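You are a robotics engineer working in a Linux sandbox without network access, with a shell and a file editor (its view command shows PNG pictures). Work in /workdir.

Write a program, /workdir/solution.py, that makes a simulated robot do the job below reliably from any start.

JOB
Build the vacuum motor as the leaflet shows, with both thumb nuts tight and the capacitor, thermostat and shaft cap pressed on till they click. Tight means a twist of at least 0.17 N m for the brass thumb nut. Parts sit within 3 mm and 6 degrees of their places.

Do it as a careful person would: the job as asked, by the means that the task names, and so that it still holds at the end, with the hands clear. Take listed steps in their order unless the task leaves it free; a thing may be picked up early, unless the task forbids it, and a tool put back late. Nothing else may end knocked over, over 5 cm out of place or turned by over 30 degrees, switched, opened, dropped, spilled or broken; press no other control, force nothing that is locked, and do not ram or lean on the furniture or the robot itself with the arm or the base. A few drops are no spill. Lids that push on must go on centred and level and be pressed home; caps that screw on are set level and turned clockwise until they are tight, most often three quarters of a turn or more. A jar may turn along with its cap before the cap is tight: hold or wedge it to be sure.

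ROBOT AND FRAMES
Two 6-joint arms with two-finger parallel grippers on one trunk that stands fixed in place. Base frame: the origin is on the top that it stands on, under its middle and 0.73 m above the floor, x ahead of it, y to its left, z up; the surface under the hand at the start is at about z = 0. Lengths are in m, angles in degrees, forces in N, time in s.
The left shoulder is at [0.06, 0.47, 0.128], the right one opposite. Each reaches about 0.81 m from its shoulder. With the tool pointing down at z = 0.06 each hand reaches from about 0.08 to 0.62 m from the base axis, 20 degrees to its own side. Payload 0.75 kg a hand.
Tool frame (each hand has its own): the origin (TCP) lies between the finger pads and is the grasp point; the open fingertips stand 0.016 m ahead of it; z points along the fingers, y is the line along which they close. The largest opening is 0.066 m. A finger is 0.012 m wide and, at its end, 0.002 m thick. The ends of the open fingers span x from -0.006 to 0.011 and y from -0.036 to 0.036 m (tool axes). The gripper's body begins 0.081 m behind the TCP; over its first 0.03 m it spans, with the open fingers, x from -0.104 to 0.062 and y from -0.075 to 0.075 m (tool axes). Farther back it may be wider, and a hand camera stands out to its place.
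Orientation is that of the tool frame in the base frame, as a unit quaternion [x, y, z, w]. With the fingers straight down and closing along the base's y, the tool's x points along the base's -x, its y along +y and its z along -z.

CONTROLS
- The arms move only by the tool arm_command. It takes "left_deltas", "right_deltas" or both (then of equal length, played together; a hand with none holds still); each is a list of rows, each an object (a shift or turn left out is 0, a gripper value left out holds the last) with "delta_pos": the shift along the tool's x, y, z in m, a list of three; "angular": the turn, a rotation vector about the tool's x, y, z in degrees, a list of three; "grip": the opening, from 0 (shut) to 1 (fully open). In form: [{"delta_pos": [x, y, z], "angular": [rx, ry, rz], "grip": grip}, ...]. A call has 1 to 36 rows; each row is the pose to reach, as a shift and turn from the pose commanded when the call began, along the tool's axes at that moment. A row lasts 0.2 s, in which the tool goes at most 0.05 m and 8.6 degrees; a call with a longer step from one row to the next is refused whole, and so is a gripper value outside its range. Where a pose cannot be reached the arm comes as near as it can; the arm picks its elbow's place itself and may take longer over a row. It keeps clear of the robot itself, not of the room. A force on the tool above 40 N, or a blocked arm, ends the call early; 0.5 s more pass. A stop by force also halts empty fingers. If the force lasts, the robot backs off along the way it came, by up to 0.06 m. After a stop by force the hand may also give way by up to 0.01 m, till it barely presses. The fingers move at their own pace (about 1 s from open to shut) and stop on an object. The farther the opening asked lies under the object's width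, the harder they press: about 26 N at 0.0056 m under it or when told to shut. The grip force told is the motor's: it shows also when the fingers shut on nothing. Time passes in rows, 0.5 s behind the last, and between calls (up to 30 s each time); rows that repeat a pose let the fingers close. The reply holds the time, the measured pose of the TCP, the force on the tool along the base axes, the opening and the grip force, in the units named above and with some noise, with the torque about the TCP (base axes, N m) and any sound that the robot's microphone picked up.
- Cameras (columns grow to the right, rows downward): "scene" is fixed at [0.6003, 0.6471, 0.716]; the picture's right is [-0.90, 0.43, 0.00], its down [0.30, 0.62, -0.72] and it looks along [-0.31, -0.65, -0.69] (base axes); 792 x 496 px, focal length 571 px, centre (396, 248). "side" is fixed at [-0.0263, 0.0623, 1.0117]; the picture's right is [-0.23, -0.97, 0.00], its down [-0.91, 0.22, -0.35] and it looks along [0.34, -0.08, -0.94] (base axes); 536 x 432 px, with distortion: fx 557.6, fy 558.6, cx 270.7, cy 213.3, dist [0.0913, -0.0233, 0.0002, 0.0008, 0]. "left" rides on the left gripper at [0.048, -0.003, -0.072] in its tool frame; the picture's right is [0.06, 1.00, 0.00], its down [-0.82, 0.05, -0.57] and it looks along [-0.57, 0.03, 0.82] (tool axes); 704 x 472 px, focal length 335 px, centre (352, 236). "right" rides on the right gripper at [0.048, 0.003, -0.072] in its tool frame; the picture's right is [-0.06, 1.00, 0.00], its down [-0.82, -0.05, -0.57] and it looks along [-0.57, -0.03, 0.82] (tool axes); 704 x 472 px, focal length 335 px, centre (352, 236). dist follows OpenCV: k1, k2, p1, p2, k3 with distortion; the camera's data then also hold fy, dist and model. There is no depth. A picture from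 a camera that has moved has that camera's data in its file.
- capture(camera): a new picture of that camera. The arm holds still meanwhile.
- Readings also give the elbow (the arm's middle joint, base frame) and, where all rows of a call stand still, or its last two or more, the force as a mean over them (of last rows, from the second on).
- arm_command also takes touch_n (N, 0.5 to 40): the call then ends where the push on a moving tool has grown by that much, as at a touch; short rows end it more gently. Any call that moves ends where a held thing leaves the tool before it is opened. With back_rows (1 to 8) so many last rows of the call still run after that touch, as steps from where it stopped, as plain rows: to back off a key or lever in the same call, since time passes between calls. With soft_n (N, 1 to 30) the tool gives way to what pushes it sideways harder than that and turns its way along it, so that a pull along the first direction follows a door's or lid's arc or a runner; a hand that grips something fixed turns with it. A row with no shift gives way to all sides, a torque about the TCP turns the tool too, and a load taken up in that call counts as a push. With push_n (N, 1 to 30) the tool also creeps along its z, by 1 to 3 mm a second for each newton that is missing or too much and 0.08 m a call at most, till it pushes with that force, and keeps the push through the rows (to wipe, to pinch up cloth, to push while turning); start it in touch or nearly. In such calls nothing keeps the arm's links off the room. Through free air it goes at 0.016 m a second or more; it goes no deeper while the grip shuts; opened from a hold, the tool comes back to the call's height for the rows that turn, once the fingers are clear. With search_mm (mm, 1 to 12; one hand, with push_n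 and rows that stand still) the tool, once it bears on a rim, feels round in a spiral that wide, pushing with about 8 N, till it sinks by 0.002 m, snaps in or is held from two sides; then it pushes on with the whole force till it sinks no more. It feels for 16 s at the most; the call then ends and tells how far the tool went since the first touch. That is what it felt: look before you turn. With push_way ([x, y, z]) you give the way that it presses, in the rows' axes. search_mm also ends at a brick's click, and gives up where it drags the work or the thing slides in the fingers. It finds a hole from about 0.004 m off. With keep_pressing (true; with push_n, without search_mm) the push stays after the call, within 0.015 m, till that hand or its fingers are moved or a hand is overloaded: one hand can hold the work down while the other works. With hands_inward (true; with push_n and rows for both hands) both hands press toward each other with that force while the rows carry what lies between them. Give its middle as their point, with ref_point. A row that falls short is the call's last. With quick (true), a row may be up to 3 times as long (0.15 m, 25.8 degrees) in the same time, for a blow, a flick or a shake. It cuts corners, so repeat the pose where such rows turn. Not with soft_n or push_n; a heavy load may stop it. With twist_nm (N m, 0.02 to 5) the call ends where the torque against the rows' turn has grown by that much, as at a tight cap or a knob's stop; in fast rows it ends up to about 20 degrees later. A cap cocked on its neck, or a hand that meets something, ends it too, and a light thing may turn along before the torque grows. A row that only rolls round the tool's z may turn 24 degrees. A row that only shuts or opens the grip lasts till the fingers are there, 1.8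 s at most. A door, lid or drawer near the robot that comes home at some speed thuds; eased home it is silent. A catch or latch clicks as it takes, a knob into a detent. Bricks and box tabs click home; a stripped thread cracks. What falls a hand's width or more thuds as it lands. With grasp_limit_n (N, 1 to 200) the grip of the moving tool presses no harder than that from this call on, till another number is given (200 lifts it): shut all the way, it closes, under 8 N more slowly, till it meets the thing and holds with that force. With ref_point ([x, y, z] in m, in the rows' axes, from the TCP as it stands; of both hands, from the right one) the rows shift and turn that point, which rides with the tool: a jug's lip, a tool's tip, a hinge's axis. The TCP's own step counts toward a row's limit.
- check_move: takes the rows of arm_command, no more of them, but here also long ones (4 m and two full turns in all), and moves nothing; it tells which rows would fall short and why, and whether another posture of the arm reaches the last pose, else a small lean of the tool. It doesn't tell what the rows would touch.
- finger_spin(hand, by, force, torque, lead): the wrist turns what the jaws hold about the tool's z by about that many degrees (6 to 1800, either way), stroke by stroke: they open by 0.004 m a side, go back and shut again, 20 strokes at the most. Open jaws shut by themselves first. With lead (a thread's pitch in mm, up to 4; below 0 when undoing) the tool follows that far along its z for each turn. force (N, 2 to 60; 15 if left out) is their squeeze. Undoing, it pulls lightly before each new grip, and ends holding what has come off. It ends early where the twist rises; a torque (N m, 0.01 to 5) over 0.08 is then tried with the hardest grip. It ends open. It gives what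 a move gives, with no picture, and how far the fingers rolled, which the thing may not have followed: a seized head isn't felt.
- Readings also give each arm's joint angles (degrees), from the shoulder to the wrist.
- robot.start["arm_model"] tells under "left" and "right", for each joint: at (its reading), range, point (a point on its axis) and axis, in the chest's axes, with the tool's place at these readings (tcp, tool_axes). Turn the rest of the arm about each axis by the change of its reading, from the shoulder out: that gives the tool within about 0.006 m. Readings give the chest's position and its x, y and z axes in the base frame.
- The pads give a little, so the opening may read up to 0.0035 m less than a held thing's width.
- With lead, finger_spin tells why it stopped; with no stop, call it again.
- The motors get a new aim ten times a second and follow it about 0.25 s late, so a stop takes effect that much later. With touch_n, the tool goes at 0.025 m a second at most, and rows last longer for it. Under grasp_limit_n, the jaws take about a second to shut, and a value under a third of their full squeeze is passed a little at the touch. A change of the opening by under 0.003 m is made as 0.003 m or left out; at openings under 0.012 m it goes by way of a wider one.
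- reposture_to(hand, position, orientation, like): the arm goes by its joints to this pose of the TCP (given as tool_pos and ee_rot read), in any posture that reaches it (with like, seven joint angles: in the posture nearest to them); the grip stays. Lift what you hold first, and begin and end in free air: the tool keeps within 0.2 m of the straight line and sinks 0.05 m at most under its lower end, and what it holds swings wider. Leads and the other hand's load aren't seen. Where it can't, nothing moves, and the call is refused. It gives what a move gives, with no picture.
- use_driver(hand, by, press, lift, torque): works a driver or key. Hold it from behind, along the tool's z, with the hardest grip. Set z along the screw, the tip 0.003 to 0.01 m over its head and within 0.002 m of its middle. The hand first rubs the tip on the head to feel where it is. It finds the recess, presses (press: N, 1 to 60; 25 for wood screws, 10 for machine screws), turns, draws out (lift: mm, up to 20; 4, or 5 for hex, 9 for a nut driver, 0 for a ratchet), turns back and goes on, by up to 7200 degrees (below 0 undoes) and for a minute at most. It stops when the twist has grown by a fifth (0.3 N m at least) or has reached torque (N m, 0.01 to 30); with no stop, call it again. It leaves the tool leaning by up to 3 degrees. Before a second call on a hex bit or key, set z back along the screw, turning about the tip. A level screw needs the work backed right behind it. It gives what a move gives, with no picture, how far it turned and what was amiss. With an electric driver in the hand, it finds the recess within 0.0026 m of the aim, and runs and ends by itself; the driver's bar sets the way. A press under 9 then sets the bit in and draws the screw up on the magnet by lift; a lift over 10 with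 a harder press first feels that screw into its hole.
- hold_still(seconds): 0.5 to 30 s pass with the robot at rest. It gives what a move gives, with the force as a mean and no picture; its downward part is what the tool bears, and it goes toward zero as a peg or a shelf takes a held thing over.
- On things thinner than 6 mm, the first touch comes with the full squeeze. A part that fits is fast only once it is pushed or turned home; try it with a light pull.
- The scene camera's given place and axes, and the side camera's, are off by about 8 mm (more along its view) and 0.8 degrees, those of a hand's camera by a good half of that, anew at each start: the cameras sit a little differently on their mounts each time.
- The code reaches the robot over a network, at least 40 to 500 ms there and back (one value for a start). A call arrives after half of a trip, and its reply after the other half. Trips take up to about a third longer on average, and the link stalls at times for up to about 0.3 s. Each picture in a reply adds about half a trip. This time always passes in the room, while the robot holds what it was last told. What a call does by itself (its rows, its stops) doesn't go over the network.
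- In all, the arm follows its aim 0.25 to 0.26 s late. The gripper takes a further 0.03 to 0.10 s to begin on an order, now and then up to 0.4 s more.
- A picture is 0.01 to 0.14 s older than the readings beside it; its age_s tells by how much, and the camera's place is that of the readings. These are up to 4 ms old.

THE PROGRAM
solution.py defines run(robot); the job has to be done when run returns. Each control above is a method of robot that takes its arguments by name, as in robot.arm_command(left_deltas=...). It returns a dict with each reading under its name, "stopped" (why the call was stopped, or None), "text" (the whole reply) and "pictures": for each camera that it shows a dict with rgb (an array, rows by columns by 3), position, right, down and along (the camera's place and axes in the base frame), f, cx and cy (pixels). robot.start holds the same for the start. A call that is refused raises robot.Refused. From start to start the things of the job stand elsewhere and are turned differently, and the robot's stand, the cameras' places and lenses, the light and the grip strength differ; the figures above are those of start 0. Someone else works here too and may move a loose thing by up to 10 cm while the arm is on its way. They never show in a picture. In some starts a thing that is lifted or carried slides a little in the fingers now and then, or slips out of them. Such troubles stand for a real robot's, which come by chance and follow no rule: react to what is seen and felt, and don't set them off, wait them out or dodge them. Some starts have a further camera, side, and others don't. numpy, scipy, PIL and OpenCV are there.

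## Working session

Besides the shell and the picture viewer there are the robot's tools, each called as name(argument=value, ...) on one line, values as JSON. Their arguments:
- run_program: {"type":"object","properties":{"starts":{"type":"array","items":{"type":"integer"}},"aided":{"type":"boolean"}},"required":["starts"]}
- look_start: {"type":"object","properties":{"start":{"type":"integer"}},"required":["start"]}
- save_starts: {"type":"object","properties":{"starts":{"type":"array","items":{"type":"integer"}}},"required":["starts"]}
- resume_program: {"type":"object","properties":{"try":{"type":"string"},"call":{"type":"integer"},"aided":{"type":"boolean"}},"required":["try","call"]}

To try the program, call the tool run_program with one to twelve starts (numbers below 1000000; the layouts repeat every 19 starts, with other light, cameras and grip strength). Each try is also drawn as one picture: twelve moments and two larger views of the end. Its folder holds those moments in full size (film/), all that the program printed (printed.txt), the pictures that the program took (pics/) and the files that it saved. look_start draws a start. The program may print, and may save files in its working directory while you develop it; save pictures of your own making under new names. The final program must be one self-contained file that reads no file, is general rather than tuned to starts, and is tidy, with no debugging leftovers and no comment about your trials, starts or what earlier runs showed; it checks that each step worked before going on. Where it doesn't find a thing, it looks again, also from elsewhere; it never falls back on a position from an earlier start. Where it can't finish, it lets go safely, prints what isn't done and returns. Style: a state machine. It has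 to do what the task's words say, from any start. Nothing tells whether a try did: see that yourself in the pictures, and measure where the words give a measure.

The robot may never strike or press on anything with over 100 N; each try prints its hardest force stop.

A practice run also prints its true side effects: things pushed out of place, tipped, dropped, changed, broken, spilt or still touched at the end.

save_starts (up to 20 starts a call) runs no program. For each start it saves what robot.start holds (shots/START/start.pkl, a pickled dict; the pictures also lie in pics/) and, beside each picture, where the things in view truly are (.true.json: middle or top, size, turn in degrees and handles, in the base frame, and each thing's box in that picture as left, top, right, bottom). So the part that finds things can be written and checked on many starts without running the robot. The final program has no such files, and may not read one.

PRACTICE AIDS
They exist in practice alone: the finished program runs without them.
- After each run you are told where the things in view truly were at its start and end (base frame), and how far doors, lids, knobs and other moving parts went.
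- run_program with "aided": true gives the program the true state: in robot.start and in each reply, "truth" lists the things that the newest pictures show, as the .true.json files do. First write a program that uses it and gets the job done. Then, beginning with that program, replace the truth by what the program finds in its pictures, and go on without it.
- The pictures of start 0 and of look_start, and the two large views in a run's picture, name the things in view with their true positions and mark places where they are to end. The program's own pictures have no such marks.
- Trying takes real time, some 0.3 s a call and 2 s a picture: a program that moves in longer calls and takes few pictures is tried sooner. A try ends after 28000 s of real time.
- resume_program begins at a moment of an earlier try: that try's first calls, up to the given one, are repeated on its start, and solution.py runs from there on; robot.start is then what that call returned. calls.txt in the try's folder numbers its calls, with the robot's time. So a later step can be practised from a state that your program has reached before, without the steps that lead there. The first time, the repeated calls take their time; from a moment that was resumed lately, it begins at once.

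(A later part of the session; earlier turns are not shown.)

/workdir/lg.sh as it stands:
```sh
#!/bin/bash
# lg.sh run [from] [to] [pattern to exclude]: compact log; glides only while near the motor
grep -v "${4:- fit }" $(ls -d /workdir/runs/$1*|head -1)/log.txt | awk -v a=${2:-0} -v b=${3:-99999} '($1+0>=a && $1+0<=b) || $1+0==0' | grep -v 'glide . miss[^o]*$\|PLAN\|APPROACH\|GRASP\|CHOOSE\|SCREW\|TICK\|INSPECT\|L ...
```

```bash
cd /workdir; cat src/90_job.py
```

```text
# ---------------------------------------------------------------- the job

SURVEY = [(0.24, 0.42, 0.22, -10), (0.37, 0.40, 0.22, -5), (0.37, 0.22, 0.235, 3), (0.33, 0.07, 0.235, 7),
          (0.22, 0.05, 0.235, 0), (0.12, 0.07, 0.23, 0), (0.11, 0.24, 0.22, -5), (0.24, 0.24, 0.225, -10)]
FRINGE = [(0.10, 0.11, 0.24, -28), (0.10, 0.24, 0.24, -28)]
HOUSING_VIEWS = [(0.28, 12, 0, 0), (0.25, 22, 0, 85), (0.25, 28, 50, 0), (0.34, 42, 0, 0), (0.25, 28, -50, 0),
                 (0.25, 22, 0, -85), (0.23, 32, 0, -150)]
ATTEMPTS, MOST_PECKS = 10, 18


class Job:
    """The state machine: each state is a method that returns the next one. Trouble in any state leads to recover.

    released is the move that has left the step's part on the motor, until that part is ticked off or picked up again.
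    Meanwhile, mirages counts the sightings of it on the bench that a close look did not bear out.
    """

    def __init__(self, robot):
        self.robot = robot
        self.arms = [Arm(robot, name) for name in ("left", "right")]
        self.scene = Scene(self.arms)
        self.todo, self.doubts, self.troubles, self.twists = list(STEPS), [], [], []
        self.thing = self.goal = self.move = self.released = self.carry = self.seat = self.sweep = None
        self.gates, self.pictures = [], []
        self.snug = self.tight = False
        self.tours = self.moves = self.pecks = self.turned = self.tugs = self.mirages = 0

    def run(self, state):
        while state:
            try:
                state = state()
            except (Trouble, self.robot.Refused) as trouble:
                self.troubles.append(str(trouble))
                state = self.recover if len(self.troubles) < ATTEMPTS + 3 else self.report

    @property
    def step(self):
        return self.todo[0]

    # ------------------------------------------------------------ going and looking

    def go(self, arm, tool, opening=OPENING):
        """Takes a hand, with what it holds, through free air to a pose; returns False if there is no way."""
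        carry = self.carry if self.carry and self.carry.arm is arm else None
        legs = self.scene.route(arm, tool, arm.width if carry else opening, carry and (carry.kind.shape, carry.held))
        for leg in legs or ():
            if leg is legs[-1] and not carry and abs(arm.width - opening) > 0.003:
                arm.grip(opening)
            if leg:
                arm.follow(leg, 0.03 if carry else 0.04)
        return legs is not None

    def park(self, arm):
        home = pose(tool_axes(0, 0), (0.25, arm.side * 0.42, 0.25))
        if np.linalg.norm(gap(arm.tool, home)[:3]) > 0.03 and not self.go(arm, home):
            arm.glide(arm.within_reach(shift(z=0.03) @ arm.tool), pace=0.015)
            if not self.go(arm, home):
                raise Trouble("there is no way to the arm's resting place")

    def view(self, arm, tools):
        """A picture from the first of the poses that the hand can get to, or None."""
        obstacles = self.scene.obstacles()
        for tool in tools:
            free = arm.reaches(tool) and min(self.scene.clearance(arm, tool, OPENING, obstacles)) > 0.02
            if free and self.go(arm, tool):
                return arm.look()
        return None

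    def tour(self, arm):
        """Pictures of the arm's half of the bench; no two tours take them from the same places."""
        aside = 0.03 * about(Z, 137.5 * self.tours)[:, 0] * (self.tours > 0)
        turned = 20 * math.sin(2 * self.tours)
        pictures = []
        for x, y, z, lean in SURVEY + FRINGE * (self.tours > 0):
            tools = [pose(tool_axes(lean, turned), aside + (x, arm.side * y, z + up)) for up in (0, 0.025, 0.05)]
            pictures.append(self.view(arm, tools))
        return [picture for picture in pictures if picture]

    def take_stock(self, pictures):
        """Finds the loose parts in pictures; returns whether all are there."""
        stock = {kind: sum(step.kind is kind for step in self.todo) if kind.grips else 1 for kind in KINDS.values()}
        self.scene.things = [Thing(seen.kind, seen.frame, seen.slant) for seen in spot(pictures, self.scene, stock)]
        return sum(bool(thing.kind.grips) for thing in self.scene.things) == len(self.todo)

    def side_view(self, arm, thing, others):
        """Keeps a picture of a thing from a new side; returns whether there was a way to take it."""
        scene, known = self.scene, [thing.centre - picture.camera[:3, 3] for picture in self.pictures + others]
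        cloud = apply(thing.frame, thing.kind.shape.cloud[::9])
        picture = self.view(arm, lookout(scene, arm, cloud, scene.bodies(), scene.obstacles(), known)[:6])
        self.pictures += [picture] if picture else []
        return picture is not None

    def update(self, found):
        self.scene.things.remove(self.thing)
        self.thing = Thing(found.kind, found.frame, found.slant, found.mark)
        self.scene.things.append(self.thing)

    def examine(self, last):
        """The part as the close pictures show it; its exact place is taken from the last that has all of it in view."""
        scene, thing, pictures = self.scene, self.thing, self.pictures + last
        seen = spot(pictures, scene, {thing.kind: 1}, thing)
        clearest = seen and max((last or pictures)[::-1], key=lambda picture: min(share_in_view(picture, seen[0]), 0.9))
        found = seen and sharpened(seen[0], with_odds(clearest, scene))
        if not found or found.quality < 0.3:
            self.mirages += 1
            raise Trouble("the part is not where it was")
        found.lead = seen[0].lead
        if thing.kind.shape is CAPACITOR:
            known = thing.mark * (thing.frame[:3, 2] @ found.frame[:3, 2])
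            found.mark = known + sum(print_on_top(each, scene, found) for each in pictures)
            if found.mark < 0:
                found.frame, found.mark = found.frame @ thing.kind.over, -found.mark
        return found

    def watch(self):
        """Looks at the held part and its goal with both hands; returns by how much that changed their offset."""
        scene, carry, before = self.scene, self.carry, self.carry.offset
        carry.drift(0.3)
        own, other = carry.arm.look(), scene.other(carry.arm).look()
        if scene.pushed(other, hand_at(inverse(other.camera) @ carry.arm.tool, carry.arm.width)):
            carry.spot = scene.housing @ carry.place
            carry.drift(3)
        carry.check(own)
        shown = carry.watch(own), carry.watch(other)
        if not any(shown):
            raise Trouble("the motor is not where it was")
        if not shown[0] and carry.mates:
            carry.glimpse(own)
        return np.linalg.norm((carry.offset - before)[:2, 3])

    def let_go(self, opening, rise):
        arm, self.carry = self.carry.arm, None
        arm.relax()
        arm.grip(opening)
        arm.glide(arm.within_reach(shift(z=rise) @ arm.tool), pace=0.015)

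    def lay(self, site, frame):
        """Leaves the held part on the bench."""
        carry, arm = self.carry, self.carry.arm
        if not self.go(arm, shift(z=0.035) @ carry.tool_for(frame, carry.grasp.frame)):
            raise Trouble("there is no way to the part's resting place")
        with contextlib.suppress(Trouble):
            carry.check(arm.look())
        tool = carry.tool_for(frame)
        tool = shift(z=max(-0.002 - self.scene.headroom(apply(tool, np.vstack(hand_corners(arm.width)))), 0)) @ tool
        with contextlib.suppress(Trouble):
            arm.glide(shift(z=0.008) @ tool, pace=0.01)
            arm.glide(shift(z=-0.004) @ tool, pace=0.004, free=False)
        self.thing, self.pictures = Thing(carry.kind, carry.part, mark=self.thing.mark), []
        self.scene.things.append(self.thing)
        self.let_go(site.opening(carry.grasp), site.rise)

    # ------------------------------------------------------------ states: finding

    def survey(self):
        """Looks over the bench with both hands, and learns the arms' errors from views of the housing."""
        scene, overview, close_ups = self.scene, [], []
        for arm in self.arms[::-1]:
            arm.jump(pose(tool_axes(10, -arm.side * 30), (0.28, arm.side * 0.3, 0.27)))
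            self.park(arm)
        for arm in self.arms:
            pictures = self.tour(arm)
            arm.find_fingers(pictures)
            overview += pictures
            deck = find_deck(overview, scene) if scene.housing is None else apply(scene.housing, DECK * MM * Z)
            for distance, lean, aside, roll in HOUSING_VIEWS:
                axes = tool_axes(lean, heading(deck - arm.shoulder) + arm.side * aside, arm.side * roll)
                picture = self.view(arm, [viewpoint(arm, deck, distance, axes)])
                if picture:
                    close_ups.append(picture)
                    if scene.housing is None:
                        scene.put_housing(sight_housing(picture, scene, deck))
            self.park(arm)
        self.tours += 1
        if scene.calibrate([copy.copy(picture) for picture in close_ups]) < 6:
            self.scene = Scene(self.arms)
            raise Trouble("the housing was not found")
        scene.mat = find_mat(overview)
        return self.choose if self.take_stock(overview) else self.search

    def search(self):
        """Looks over the bench anew, a second time from other places if a part is missing."""
        pictures = []
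        for _ in range(2):
            for arm in self.arms:
                pictures += self.tour(arm)
                self.park(arm)
            self.tours += 1
            self.scene.find_motor(pictures)
            if self.take_stock(pictures):
                break
        kind = self.step.kind
        loose = sum(thing.kind is kind for thing in self.scene.things)
        if self.released and (loose < sum(step.kind is kind for step in self.todo) or self.mirages > 1):
            if self.step.ending == "screw" and not self.tight:
                return self.revisit
            self.doubts.append(f"the {kind.name} was fitted, but not seen in its place afterwards")
            return self.tick_off
        return self.choose

    # ------------------------------------------------------------ states: fetching

    def choose(self):
        """Picks the part for the next step."""
        goal = apply(self.scene.housing @ self.step.place, np.zeros(3))
        things = [thing for thing in self.scene.things if thing.kind is self.step.kind]
        if not things:
            raise Trouble("the part was not found")
        self.thing = min(things, key=lambda thing: np.linalg.norm(thing.centre - goal))
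        self.pictures, self.moves = [], 0
        return self.plan

    def plan(self):
        """Plans the part's next move: to the motor, or to a place where it can be taken with a better grasp."""
        self.goal, self.moves = self.step.site(self.scene, self.thing), self.moves + 1
        self.move = next_move(self.scene, self.thing, self.goal, 0.4 * self.moves)
        if self.move is None and self.pictures or self.moves > 10:
            raise Trouble("no grasp was found")
        return self.approach if self.move else self.study

    def study(self):
        """Looks from two sides at a part that seems to lie so that it cannot be taken."""
        arm = min(self.arms, key=lambda arm: np.linalg.norm(self.thing.centre - arm.shoulder))
        self.park(self.scene.other(arm))
        if not any([self.side_view(arm, self.thing, []) for _ in range(2)]):
            raise Trouble("there is no way to the part")
        self.update(self.examine([]))
        return self.plan

    def approach(self):
        """Looks at the part from near by and from over it, and from the sides while its pose is in doubt."""
        scene, move, thing, arm = self.scene, self.move, self.thing, self.move.arm
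        self.park(scene.other(arm))
        over = shift(z=move.source.rise) @ move.start @ move.grasp.frame
        tools = [viewpoint(arm, thing.centre, away + thing.kind.shape.radius, over[:3, :3]) for away in (0.15, 0.2)]
        near = self.view(arm, tools)
        if not self.go(arm, over):
            raise Trouble("there is no way to the part")
        last = [picture for picture in (near, arm.look()) if picture]
        found = self.examine(last)
        while len(self.pictures) < 3:
            sure = found.lead >= 0.15 and (self.pictures or alike(found, thing)) and found.marked
            if sure or not self.side_view(arm, found, last):
                break
            found = self.examine(last)
        self.update(found)
        start = thing.kind.nearest_twin(found.frame, move.start)
        if np.linalg.norm(found.centre - thing.centre) > 0.008 or np.linalg.norm(gap(start, move.start)[3:]) > 0.12:
            return self.plan
        if np.linalg.norm(gap(arm.tool, over)[:3]) > 0.02 and not self.go(arm, over):
            raise Trouble("there is no way to the part")
        move.start = start
        return self.grasp

    def grasp(self):
        """Takes the part, lifts it and looks how it sits in the fingers."""
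        move, arm = self.move, self.move.arm
        tool = move.start @ move.grasp.frame
        up = unit(Z - tool[2, 1] * tool[:3, 1])
        arm.glide(shift(*up * 0.025) @ tool, grip=move.source.opening(move.grasp))
        arm.glide(shift(*up * 0.008) @ tool, pace=0.008)
        arm.glide(tool, pace=0.005, free=False)
        arm.relax()
        arm.grip(0)
        self.scene.things.remove(self.thing)
        self.carry, arm.burden = Carry(self.scene, move), self.thing.kind.weight
        if self.carry.holds:
            self.released, self.turned, self.tugs, self.snug, self.tight = None, 0, 0, False, False
        self.carry.held[:3, 3] += (apply(inverse(arm.tool) @ tool, TIP) - TIP) * [1, 0, 1]
        arm.glide(shift(z=0.035) @ tool, pace=0.01)
        self.carry.check(arm.look())
        return self.bring if move.target is self.goal else self.put_down

    def put_down(self):
        """Leaves the part where it can be taken with a better grasp."""
        self.lay(self.move.target, self.move.end)
        return self.plan

    # ------------------------------------------------------------ states: fitting

    def bring(self):
        """Holds the part over its place, and the other hand's camera beside it."""
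        scene, move, carry, step = self.scene, self.move, self.carry, self.step
        arm, helper = move.arm, scene.other(move.arm)
        self.seat, self.gates, self.pecks = shift(z=-step.drop) @ inverse(scene.housing) @ move.end, list(step.gates), 0
        height, mates = self.gates[0]
        carry.aim_at(shift(z=height) @ self.seat, mates)
        if not self.go(arm, shift(z=HOVER) @ carry.tool_for(carry.goal, move.grasp.frame)):
            raise Trouble("there is no way to the motor")
        lowest = shift(z=-HOVER - height) @ arm.tool
        load = apply(carry.part, carry.kind.shape.cloud)
        obstacles = np.vstack([scene.obstacles(), arm.cloud(), arm.cloud(lowest), load])
        target = apply(carry.goal, post(0, 0, 0.008, 0.002, 0.015))
        views = lookout(scene, helper, target, hand_at(arm.tool, move.grasp.width) + scene.bodies(), obstacles,
                        [target.mean(0) - (arm.tool @ arm.mount)[:3, 3]])
        for tool in views[:8]:
            if self.go(helper, tool):
                break
        return self.insert

    def insert(self):
        """Takes the part through its next gate; where it meets a rim, tries places round about."""
        carry, arm = self.carry, self.carry.arm
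        height, mates = self.gates[0]
        carry.aim_at(shift(z=height) @ self.seat, mates)
        self.watch()
        for _ in range(4):
            arm.glide(carry.tool_at(0.010), pace=0.008)
            if self.watch() < 0.0015:
                break
        for attempt in range(MOST_PECKS - self.pecks):
            aside = 0.0005 * math.sqrt(attempt) * about(Z, 137.5 * self.pecks)[:2, 0]
            arm.glide(carry.tool_at(0.004, aside), pace=0.004)
            if carry.sink(-0.004, aside, 0.0018) or carry.bottomed:
                del self.gates[0]
                return self.insert if self.gates else self.lower
            self.pecks += 1
            arm.glide(carry.tool_at(0.010, aside), pace=0.008, free=False)
            if attempt % 3 == 2:
                carry.aim_at(carry.place, mates if attempt % 2 else [])
                self.watch()
        raise Trouble("the part does not go in")

    def lower(self):
        """Takes the part down to its seat, or a nut to the start of its thread."""
        carry, arm, step = self.carry, self.carry.arm, self.step
        aside, slack = carry.offset[:2, 3], 0.006 if step.ending == "click" else 0.005
        bottom = -THREAD_START - 0.002 if step.ending == "screw" else step.drop - step.gates[-1][0] - 0.002
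        for attempt in range(6):
            stages = np.arange(bottom, carry.offset[2, 3] - 0.004, 0.015)[:0:-1]
            if all(carry.sink(stage, aside, 0.004) for stage in stages) and carry.sink(bottom, aside, slack):
                return {"rest": self.release, "click": self.click, "screw": self.make_room}[step.ending]
            if carry.offset[2, 3] > -0.007:
                self.gates, self.pecks = step.gates[-1:], self.pecks + 3
                arm.glide(carry.tool_at(0.010, aside), pace=0.008, free=False)
                return self.insert
            aside = aside / 2 + 0.001 * about(Z, 137.5 * attempt)[:2, 0]
            arm.glide(carry.tool_at(min(carry.offset[2, 3] + 0.006, -0.005), aside), pace=0.004, free=False)
            self.watch()
        raise Trouble("the part sticks on its way down")

    def click(self):
        """Presses harder and harder until the part is heard to click."""
        carry, arm = self.carry, self.carry.arm
        for force in (12, 17, 22, 27, 32, 36):
            if not arm.clicked:
                arm.press(carry.tool_at(-self.step.gates[-1][0], carry.offset[:2, 3]), force)
        if not arm.clicked:
            raise Trouble("the part does not click")
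        return self.release

    def make_room(self):
        """Takes the other hand out of the reach of the one that is going to turn."""
        self.park(self.scene.other(self.carry.arm))
        return self.centre

    def centre(self):
        """Sets the open hand round the nut, with the wrist's axis on that of the stud."""
        carry, arm = self.carry, self.carry.arm
        arm.relax()
        self.released, self.mirages = self.move, 0
        arm.grip(carry.grasp.width + ELBOWROOM)
        for attempt in range(5):
            carry.drift(1)
            if not carry.watch(arm.look()):
                raise Trouble("the motor is not where it was")
            tool = shift(z=-0.001) @ carry.coaxial()
            miss = gap(arm.tool @ shift(*TIP), tool @ shift(*TIP))
            centred = np.linalg.norm(miss[:2]) < 0.002 and abs(miss[2]) < 0.004 and np.linalg.norm(miss[3:]) < 0.03
            if centred or attempt == 4:
                break
            arm.glide(tool, pace=0.003)
            arm.relax()
        self.sweep = carry.sweep(carry.grasp.width + ELBOWROOM)
        if np.ptp(self.sweep) < 20:
            raise Trouble("there is no room to turn the nut")
        return self.tighten if self.snug else self.screw

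    def screw(self):
        """Runs the nut down by some sweeps of the wrist; towards the end in short steps, to feel when it is snug."""
        start, end = self.sweep
        if self.turned > MOST_TURNING:
            raise Trouble("the nut does not get tight")
        for _ in range(3):
            self.carry.take_nut(start)
            count = math.ceil((end - start) / 14) if self.turned > FREE_TURNING else 1
            for roll in np.linspace(start, end, count + 1)[1:]:
                self.turned += (end - start) / count
                self.snug = self.carry.arm.wring(roll) > SNUG_TWIST
                if self.snug:
                    return self.centre
        return self.centre

    def tighten(self):
        """Tugs at the snug nut in small steps, till the twist is full or the pads have slid over a rib of its knurl."""
        start, last, most = self.sweep.mean() - 18, 0, 0
        self.carry.take_nut(start)
        for roll in start + np.arange(3, 37, 3):
            twist = self.carry.arm.wring(roll)
            last, most = twist, max(most, (last + twist) / 2)
            if most > TIGHT_TWISTS[self.tugs]:
                break
        else:
            self.turned, self.snug = self.turned + 36, most > SNUG_TWIST
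            self.tugs += int(self.snug)
            if self.tugs < len(TIGHT_TWISTS):
                return self.centre
            self.doubts.append("a thumb nut is as tight as the fingers can turn it, which may be too little")
        self.tight = True
        self.twists.append(most)
        return self.release

    def revisit(self):
        """Takes the hand back to a nut that is on its stud but not tight."""
        scene, move = self.scene, self.released
        if not self.go(move.arm, shift(z=0.03) @ scene.housing @ self.seat @ move.grasp.frame, move.grasp.width + 0.01):
            raise Trouble("there is no way to the nut")
        self.move, self.carry, self.turned = move, Carry(scene, move), min(self.turned, FREE_TURNING + 1)
        self.carry.aim_at(shift(z=self.step.gates[0][0]) @ self.seat, [])
        return self.centre

    def release(self):
        self.released, self.mirages = self.move, 0
        self.let_go(self.goal.opening(self.move.grasp), self.goal.rise)
        return self.inspect

    def inspect(self):
        """Checks that the part sits in its place, from further places if it is not seen at once."""
        scene, kind, arm = self.scene, self.step.kind, self.move.arm
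        shown = [seat for each in self.arms for seat in scene.seats_shown(each.look(), kind, self.seat)]
        if not shown:
            self.park(scene.other(arm))
            target = apply(scene.housing @ self.seat, kind.shape.cloud[::9])
            views = lookout(scene, arm, target, scene.bodies(), scene.obstacles())
            for first in (0, 6, 12):
                picture = None if shown else self.view(arm, views[first:first + 6])
                shown += scene.seats_shown(picture, kind, self.seat) if picture else []
        if not shown:
            raise Trouble("the part is not seen in its place")
        self.seat = max(shown, key=lambda pair: pair[0])[1]
        return self.tick_off

    def tick_off(self):
        self.scene.built.append((self.todo.pop(0).kind.shape, self.seat))
        self.scene.failed.clear()
        self.troubles, self.released = [], None
        for arm in self.arms:
            arm.sounds.clear()
        return self.choose if self.todo else self.retire

    # ------------------------------------------------------------ states: mending and ending

    def recover(self):
        """Gets the hands out of the work, lays back what is held, and starts the step afresh with a new look."""
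        carry, move = self.carry, self.move
        if move:
            self.scene.failed.append((move.arm, move.grasp))
        if carry and (self.released or not carry.holds or len(self.troubles) > ATTEMPTS):
            self.let_go(min(carry.grasp.width + 0.008, OPENING), carry.way_up(self.step) + 0.03)
        elif carry:
            carry.arm.glide(shift(z=carry.way_up(self.step)) @ carry.arm.tool, pace=0.008, free=False)
            self.park(self.scene.other(carry.arm))
            self.lay(move.source, move.start)
        for arm in self.arms:
            self.park(arm)
            arm.jump(arm.tool)
            arm.sounds.clear()
        if len(self.troubles) >= ATTEMPTS or not self.todo:
            return self.report
        return self.survey if self.scene.housing is None else self.search

    def retire(self):
        for arm in self.arms:
            self.park(arm)
        return self.report

    def report(self):
        if self.todo:
            print(f"Stopped, since {self.troubles[-1]}. Not fitted: {', '.join(step.kind.name for step in self.todo)}.")
        else:
            twists = " and ".join(f"{twist:.2f}" for twist in self.twists)
            print(f"The motor is built; the thumb nuts took {twists} N m.")
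        for doubt in self.doubts:
            print(f"Not confirmed: {doubt}.")


def run(robot):
    job = Job(robot)
    job.run(job.survey)
```

```bash
cd /workdir; W=200 ./lg.sh 052_start111 355 430 | cut -c1-220 | head -90; ls runs/052_start111/snap | sort -n | tr '\n' ' '; cat src/35_kinds.py
```

```text
0 0s SURVEY thermostat cpu1 20:41 59MB
355 735s off [0.1 2. -5.2] [0.5 0.2 0.6] F[0.9, -0.6, 1.5] w22.3 
356 736s off [-0.1 2.2 -11.6] [0.1 0. 0.8] F[4.8, -11.6, -2.0] w22.3 
357 738s off [0.2 2.7 -23.7] [0.2 0.1 0.6] F[-1.4, -1.9, 5.5] w22.3 
361 744s SHOWS l no motor 0.28 shown 0.05
362 744s SHOWS r True 0.50 shown 1.00 [-0. 0.3 1.] [-0. 0.3 -0.]
362 744s move left lean 10 24.2 cost 1.1 goal
369 758s seen brush plate q1.74 lead 0.70 n0 at [418. 258.1 30.6] moved [-0.2 -0.7 1.1] 0deg tilt 0 
374 767s gripped miss [-0.5 -0. -0.4] w23.0
376 769s CHECK held [-0. -1.2 -0.1] [-0.3 -0. -0.1] w23.0 
376 769s BRING brush plate cpu138 20:58 202MB
378 776s ! arm_command stopped in row 8 (left hand): the held thing left the tool; the commanded pose is now the measured one ['stopped in row 8 (left hand): the held thing left the tool; the commande
378 776s TROUBLE the part slipped
378 776s RECOVER brush plate cpu139 20:58 202MB
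385 786s SEARCH brush plate cpu139 20:58 202MB
421 836s STUDY brush plate cpu165 21:00 202MB
425 867s seen brush plate q0.48 lead 0.26 n2 at [321.3 257.8 30.4] moved [1.2 -0.1 1.1] 1deg tilt 177 
425 867s TROUBLE no grasp was found
425 867s RECOVER brush plate cpu167 21:00 203MB
428 874s SEARCH brush plate cpu167 21:00 203MB
0.pkl 62.pkl 64.pkl 71.pkl 78.pkl 84.pkl 91.pkl 94.pkl 101.pkl 102.pkl 104.pkl 107.pkl 109.pkl 122.pkl 129.pkl 136.pkl 139.pkl 146.pkl 153.pkl 158.pkl 165.pkl 168.pkl 175.pkl 176.pkl 178.pkl 181.pkl 183.pkl 190.pkl 197.pkl 200.pkl 207.pkl 208.pkl 211.pkl 213.pkl 220.pkl 227.pkl 230.pkl 237.pkl 245.pkl 248.pkl 250.pkl 256.pkl 263.pkl 266.pkl 273.pkl 281.pkl 284.pkl 286.pkl 292.pkl 299.pkl 302.pkl 309.pkl 314.pkl 317.pkl 319.pkl 323.pkl 327.pkl 334.pkl 338.pkl 345.pkl 355.pkl 357.pkl 360.pkl 362.pkl 369.pkl 376.pkl 378.pkl 385.pkl 421.pkl 425.pkl 428.pkl 469.pkl 473.pkl 476.pkl 516.pkl 520.pkl 523.pkl 559.pkl 563.pkl 566.pkl 608.pkl 612.pkl 615.pkl 653.pkl 657.pkl 660.pkl 698.pkl 702.pkl 705.pkl 747.pkl 751.pkl 754.pkl 790.pkl 794.pkl 797.pkl 

class Kind:
    """A sort of part.

    It looks the same after a turn by period about its z (0: by any angle) and, if it flips, upside down.
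    It can rest with any of ups pointing up. keys are the paints that give it away.
    Each grip is the y and z of a place to pinch, the axis along which the fingers close, and the width there.
    makeshifts are further grips, which only serve to get it out of a corner.
    Its weight in newtons is given where the arm sags under it.
    spins are the turns about its z to reckon with once it has been held: the fan's round hub rolls between the pads.
    """

    def __init__(self, name, shape, keys, ups, grips, period=0, flips=False, weight=0, makeshifts=()):
        self.name, self.shape, self.keys, self.makeshifts = name, shape, keys, makeshifts
        self.ups, self.grips, self.period, self.flips, self.weight = ups, grips, period, flips, weight
        self.over = shift(*shape.centre) @ pose(about(Y, 180)) @ shift(*-shape.centre)
        self.spins = [pose(about(Z, yaw)) for yaw in sorted(range(-20, 21, 5), key=abs) if shape is FAN or not yaw]

    def postures(self, step):
        """For each way in which it can rest on a level top, rotations that cover its headings."""
        for up in self.ups:
            full = (self.period or step) if abs(up[2]) > 0.99 else 180 if self.flips and self.period < 360 else 360
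            yield [about(Z, yaw) @ swing(up, Z) for yaw in np.arange(0, full, step)]

    @functools.lru_cache(maxsize=None)
    def twins(self, step=10):
        """The poses, in its own frame, in which it looks as it did."""
        turns = [pose(about(Z, angle)) for angle in np.arange(0, 360, self.period or step)]
        return np.array(turns + [twin @ self.over for twin in turns if self.flips])

    def nearest_twin(self, frame, other):
        """Of the poses that look like the frame, the one that is turned least from the other."""
        twins = frame @ self.twins()
        twin = twins[np.argmax((twins[:, :3, :3] * other[:3, :3]).sum((1, 2)))]
        return twin if self.period else pose(swing(other[:3, 2], twin[:3, 2]) @ other[:3, :3], twin[:3, 3])

    def difference(self, a, b):
        """By how many degrees two of its poses differ visibly."""
        return math.degrees(np.linalg.norm(gap(self.nearest_twin(a, b), b)[3:]))


class Thing:
    """A loose part; slant tells by how many degrees it is propped up on the mat's edge, mark how sure its top is."""

    def __init__(self, kind, frame, slant=0, mark=0.0):
        self.kind, self.frame, self.slant, self.mark = kind, frame, slant, mark

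    @property
    def centre(self):
        return apply(self.frame, self.kind.shape.centre)

    @property
    def marked(self):
        """Whether its top is known, which for the capacitor takes a look at its print."""
        return self.kind.shape is not CAPACITOR or self.mark > 0.04


def endwise(length):
    return [(0, length / 2, closing, length) for closing in (Z, -Z)]


KINDS = {kind.name: kind for kind in (
    Kind("thermostat", THERMOSTAT, ("black", "steel"), (Z, -Z, X), [(0, 18, Y, 15.6)],
         makeshifts=endwise(22) + [(0, 5, Y, 15.6)]),
    Kind("capacitor", CAPACITOR, ("yellow",), (Z, X, Y),
         [(0, 19, Y, 12.5), (0, 5, Y, 12.5), (0, 19, X, 20), (0, 12, Z, 24), (0, 12, -Z, 24)], 180),
    Kind("bearing", BEARING, ("red", "steel"), (Z, X), [(0, 10.5, Y, 26)], 0, True, makeshifts=endwise(11.8)),
    Kind("steel spacer", SPACER, ("steel",), (Z, X), [(0, 23, Y, 16)], 0, True, makeshifts=endwise(32)),
    Kind("field coil", COIL, ("copper",), (Z, Y), [(0, 22, Y, 55.4)], 180, True, 2.5),
    Kind("armature", ARMATURE, ("copper",), (X,), [(0, 91, Y, 22.3), (0, 55, Y, 35.6)], weight=2.5),
    Kind("brush plate", PLATE, ("brown",), (Z, -Z), [(33, 23, X, 24.2), (33, 23, -X, 24.2)], 180),
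    Kind("brush", BRUSH, ("brass",), (Z, X), [(-9, 13, X, 16), (-9, 13, -X, 16), (-10.5, 9, Y, 37)], 360, True,
         makeshifts=[(y, 9, Z, 18) for y in (0, -10, -19)]),
    Kind("nylon spacer", NYLON, ("white",), (Z, X), [(0, 12, Y, 16)], 0, True, makeshifts=endwise(18.6)),
    Kind("end bracket", BRACKET, ("grey",), (Z, -Z), [(0, 9, Y, 53.4)], 180),
    Kind("thumb nut", NUT, ("brass",), (Z, -Z, X), [(0, 17, Y, 22)], makeshifts=endwise(22) + [(0, 5, Y, 14.4)]),
    Kind("fan", FAN, ("white",), (Z, -Z), [(0, 20.5, Y, 19.2)], 45),
    Kind("shaft cap", CAP, ("red",), (Z, -Z, X), [(0, 10, Y, 17.2)], makeshifts=endwise(14.6)),
    Kind("stand", STAND, ("wood",), (Z,), []))}
```

```bash
cd /workdir; W=200 ./lg.sh 052_start104 325 360 | cut -c1-220 | head -60; cat src/70_plan.py
```

```text
0 0s SURVEY thermostat cpu2 20:41 59MB
325 633s CHECK held [0. -0.1 1.] [-0.2 -0.7 -0.4] w55.9 
325 633s WATCH [1.6 -1.8 8.] [-0.2 -0. -0.1] play [-0.2 -0.1 -0.1] [0. 0. 0.] held [-0. -0.1 1.1] [-0.2 -0.6 -0.4]
326 638s off [0.8 1.6 4.2] [-0.1 -0.2 -0.1] F[8.7, -12.3, -1.5] w55.9 
327 640s off [0.1 -0.5 -6.1] [-0.1 0.1 -0.1] F[10.6, -14.0, -0.7] w55.9 
328 642s off [0.2 0. -24.2] [0.2 -0.1 0.2] F[2.4, -2.9, -1.3] w55.9 
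329 644s off [0.8 -0.2 -39.7] [0.1 -0.2 -0.2] F[-0.1, 0.0, -2.4] w55.9 
330 646s off [1.2 0.2 -55.7] [0.1 0. 0.3] F[0.7, -0.4, -0.6] w55.9 
331 648s off [0.3 0.1 -70.2] [0.2 0.1 0.1] F[1.2, -0.9, -1.8] w55.9 
332 649s off [1.4 0.7 -81.9] [0.3 0. 0.1] F[3.2, -4.2, 9.8] w55.9 
336 654s SHOWS l True 0.67 shown 0.90 [0.4 0.2 0.6] [0.1 0.1 0.8]
337 654s SHOWS r True 0.60 shown 1.00 [0.5 0.8 -0.2] [-0.4 -0.2 0.2]
337 654s move left lean 100 22.3 cost 1.3 [148. 248. 17.8]
343 670s seen armature q1.44 lead 1.11 n0 at [489.8 204.8 25.4] moved [-1.2 1.8 -4.1] 0deg tilt 90 
348 678s gripped miss [-0.3 0.5 -1.8] w21.6
349 681s ! arm_command stopped in row 8 (left hand): the held thing left the tool; the commanded pose is now the measured one ['stopped in row 8 (left hand): the held thing left the tool; the commande
349 681s TROUBLE the part slipped
349 681s RECOVER armature cpu156 20:58 218MB
356 691s SEARCH armature cpu156 20:58 218MB


# ---------------------------------------------------------------- choosing arm, grasp and resting places

class Grasp:
    """A way to hold a part: frame is the tool's pose in the part's frame, bite how far the tips pass the pinch."""

    def __init__(self, grip, lean, bite, dislike):
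        y, z, closing, width = grip
        axes = swing(Y, closing) @ tool_axes(lean, 0)
        self.frame = pose(axes, np.array([0, y, z]) * MM - axes @ (TIP - bite * MM * Z))
        self.width, self.lean = width * MM, lean
        self.cost = (5 - bite) / 6 + dislike


@functools.lru_cache(maxsize=None)
def grasps_of(kind):
    leans = [lean for lean in range(-180, 180, 5) if lean % 10 == 0 or abs(lean) in (5, 45, 135)]
    narrowest = min(width for *_, width in kind.grips)
    ways = [(grip, lean, 3 * (grip[3] > 2 * narrowest)) for grip in kind.grips for lean in leans]
    for grip in kind.makeshifts:
        axial = grip[2] @ Z and not kind.period
        ways += [(grip, lean, 2) for lean in ([0] if axial else range(-180, 180, 15))]
    grasps = [Grasp(grip, lean, bite, dislike) for grip, lean, dislike in ways for bite in (5, 3, 1)]
    return [grasp for grasp in grasps if hand_distances(kind.shape.cloud, grasp.frame, grasp.width + 0.003).min() > 0]


def round_about(obstacles, place):
    """The obstacles that matter to a hand at a place; the farther ones are thinned out."""
    away = np.linalg.norm(obstacles[:, :2] - place[:2], axis=1)
    close = (away < 0.07) & (obstacles[:, 2] > place[2] - 0.025)
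    return np.vstack([obstacles[close], thinned(obstacles[~close & (away < 0.26)], 0.008)])


class Site:
    """A place at which a part is taken or left, in any of some like poses.

    The hand must be free there and up to rise above it.
    A choice is the index of an arm and a grasp. Its cost is a hopeful guess until it has been settled.
    screens are (shape, pose) bodies that had better not hide the part from the hand's camera.
    Where the part is to be turned, the wrist needs room to roll and the arm should not be at full stretch.
    """

    def __init__(self, scene, kind, frames, obstacles, rise=0.045, slack=0.014, least=0.002, leans=(-58, 58),
                 turning=False, screens=()):
        self.scene, self.kind, self.frames, self.obstacles = scene, kind, frames, obstacles
        self.rise, self.slack, self.least, self.screens = rise, slack, least, screens
        self.choices, self.stances = list(itertools.product(scene.arms, grasps_of(kind))), {}
        tools = frames @ np.array([grasp.frame for grasp in grasps_of(kind)])[:, None]
        self.strains = np.vstack([self.strains_of(arm, tools, leans, turning) for arm in scene.arms])
        self.costs = self.strains.min(1) + 0.4

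    def opening(self, grasp):
        return min(grasp.width + self.slack, OPENING)

    def strains_of(self, arm, tools, leans, turning):
        """For each grasp and each of the part's like poses, how awkward it is for the arm; infinite if out of reach."""
        lean, askew = np.degrees(np.arctan2(-tools[..., 2, 0], -tools[..., 2, 2])), abs(tools[..., 2, 1])
        usable = (lean > leans[0] - 2) & (lean < leans[1] + 2) & (askew < 0.55)
        joints = arm.joints_for(np.array([tools[usable], shift(z=self.rise) @ tools[usable]]), 1)
        spare, (twist, _, rolled) = arm.spare(joints).min(0), abs(joints[0, :, 3:].T)
        strains = 2 * askew + abs(lean - leans[1] / 5) / (10 + 1.2 * leans[1]) + np.where(usable, 0, np.inf)
        strains[usable] += np.where(spare > 2, 4 / np.maximum(spare, 1) + twist / 120 + rolled / 500, np.inf)
        if turning:
            stretch = np.linalg.norm((self.frames[0, :3, 3] - arm.shoulder)[:2])
            strains[usable] += np.where(rolled < 110, 150 * max(stretch - 0.52, 0), np.inf)
        return strains.astype(np.float32)

    def settle(self, choice):
        """Finds the best of the part's like poses for a choice, and its true cost; returns whether that was news."""
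        if choice in self.stances:
            return False
        (arm, grasp), strains = self.choices[choice], self.strains[choice]
        self.costs[choice], self.stances[choice] = np.inf, None
        for twin in np.argsort(strains):
            if strains[twin] + 0.4 < self.costs[choice]:
                tool = self.frames[twin] @ grasp.frame
                cost, over = strains[twin] + self.crowding(arm, tool, grasp), shift(z=self.rise) @ tool
                if cost < self.costs[choice]:
                    cost += 2 * (self.scene.way_out(arm, over, self.opening(grasp), self.obstacles) is None)
                if cost < self.costs[choice]:
                    self.costs[choice], self.stances[choice] = cost, self.frames[twin]
        return True

    def crowding(self, arm, tool, grasp):
        fingers = body = 1.0
        for height in np.linspace(0, self.rise, 2 + int(self.rise / 0.04)):
            room = self.scene.clearance(arm, shift(z=height) @ tool, self.opening(grasp), self.obstacles)
            fingers, body = np.minimum((fingers, body), room)
            if fingers < self.least - 0.0015 or body < 0.003:
                return math.inf
        to_camera = inverse(shift(z=self.rise - 0.01) @ tool @ arm.mount)
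        part = apply(inverse(grasp.frame @ arm.mount), self.kind.shape.cloud[::40])
        covered = hidden(part, [(shape, to_camera @ frame) for shape, frame in self.screens]).mean()
        return 0.002 / (fingers - self.least + 0.002) + 0.003 / body + (0.006 / body) ** 3 + 1.5 * covered


class Move:
    """One arm takes a part at one site and leaves it at another."""

    def __init__(self, source, choice, target):
        self.source, self.choice, self.target = source, choice, target
        self.arm, self.grasp = source.choices[choice]
        self.start, self.end = source.stances.get(choice), target.stances.get(choice)
        self.cost = self.grasp.cost + source.costs[choice] + target.costs[choice]


def hopeful_chain(source, stops, goal, dislikes):
    """The cheapest moves from the source to the goal, by the costs as they are known so far."""
    sites = [goal] + stops
    costs, onward = np.array([site.costs for site in sites]), np.r_[0, np.full(len(stops), np.inf)]
    for _ in range(4):
        in_hand = dislikes + (costs + onward[:, None]).min(0)
        onward[1:] = (costs[1:] + in_hand).min(1)
    chain, site = [], source
    while site is not goal and (site.costs + in_hand).min() < np.inf:
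        choice = (site.costs + in_hand).argmin()
        chain.append(Move(site, choice, sites[(costs[:, choice] + onward).argmin()]))
        site = chain[-1].target
    return chain


def best_chain(source, stops, goal, toll):
    """Settles the costs along the hopeful chain until it holds. A move costs a toll, more if its like has failed."""
    failures = [sum(used is arm and abs(failed.lean - grasp.lean) < 12 for used, failed in source.scene.failed)
                for arm, grasp in source.choices]
    dislikes = np.float32([toll + grasp.cost for _, grasp in source.choices]) + np.float32(failures)
    while True:
        chain = hopeful_chain(source, stops, goal, dislikes)
        ends = [(site, move.choice) for move in chain for site in (move.source, move.target)]
        if not any(site.settle(choice) for site, choice in ends[-1:] + ends):
            return chain


def free_spots(scene, thing, obstacles, count=5):
    """Places on the bench with the most room for the part and for the hand, not near each other."""
    grid = np.mgrid[0.10:0.46:0.012, -0.36:0.36:0.012].reshape(2, -1).T
    room = cKDTree(obstacles[:, :2]).query(grid)[0]
    elbowroom = cKDTree(obstacles[obstacles[:, 2] > 0.1, :2]).query(grid)[0]
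    edge = abs(np.minimum(grid - scene.mat[0], scene.mat[1] - grid).min(1))
    reach = np.min([np.linalg.norm(grid - arm.shoulder[:2], axis=1) for arm in scene.arms], 0)
    size = min(thing.kind.shape.radius, 0.05)
    worth = np.minimum(room - size, 0.055) - 0.06 * abs(grid[:, 1]) + 0.2 * np.minimum(reach - 0.3, 0)
    worth += np.minimum(elbowroom - 0.1, 0) / 2
    worth += 0.3 * np.minimum(grid[:, 0] - 0.15, 0)
    worth[(edge < size + 0.012) | (room < size + 0.012)] = -np.inf
    spots = []
    while len(spots) < count and worth.max() > -np.inf:
        spots.append(grid[worth.argmax()])
        worth[np.linalg.norm(grid - spots[-1], axis=1) < 0.09] = -np.inf
    return spots


def rests(scene, kind, place, obstacles):
    """The sites at which a part can be put down at a place, upright or on its side."""
    shape, obstacles = kind.shape, round_about(obstacles, np.r_[place, 0])
    plan = cKDTree(obstacles[:, :2])
    for rotation in itertools.chain(*kind.postures(30)):
        cloud = (shape.cloud - shape.centre) @ rotation.T
        cloud += [*place, scene.ground(place) - cloud[:, 2].min()]
        level = np.ptp(scene.ground(cloud[cloud[:, 2] < cloud[:, 2].min() + 0.014], 0.006)) == 0
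        if rotation[2, 2] > -0.01 and level and plan.query(cloud[::4, :2])[0].min() > 0.01:
            yield Site(scene, kind, pose(rotation, cloud[0] - rotation @ shape.cloud[0]) @ kind.twins(), obstacles)


def next_move(scene, thing, goal, toll):
    """The move that takes a part to its goal or, if no grasp suits both ends, to a better resting place."""
    obstacles = scene.obstacles([thing])
    sunk = 0 if thing.slant else scene.ground(thing.centre) - apply(thing.frame, thing.kind.shape.cloud)[:, 2].min()
    frames = shift(z=np.clip(sunk, -0.004, 0.012)) @ thing.frame @ thing.kind.twins()
    source = Site(scene, thing.kind, frames, round_about(obstacles, thing.frame[:3, 3]))
    chain = best_chain(source, [], goal, toll)
    if not chain or chain[0].cost > goal.costs.min() + 3 + toll:
        places = free_spots(scene, thing, obstacles)
        stops = [site for place in places for site in rests(scene, thing.kind, place, obstacles)]
        chain = best_chain(source, stops, goal, toll)
    return chain[0] if chain else None
```

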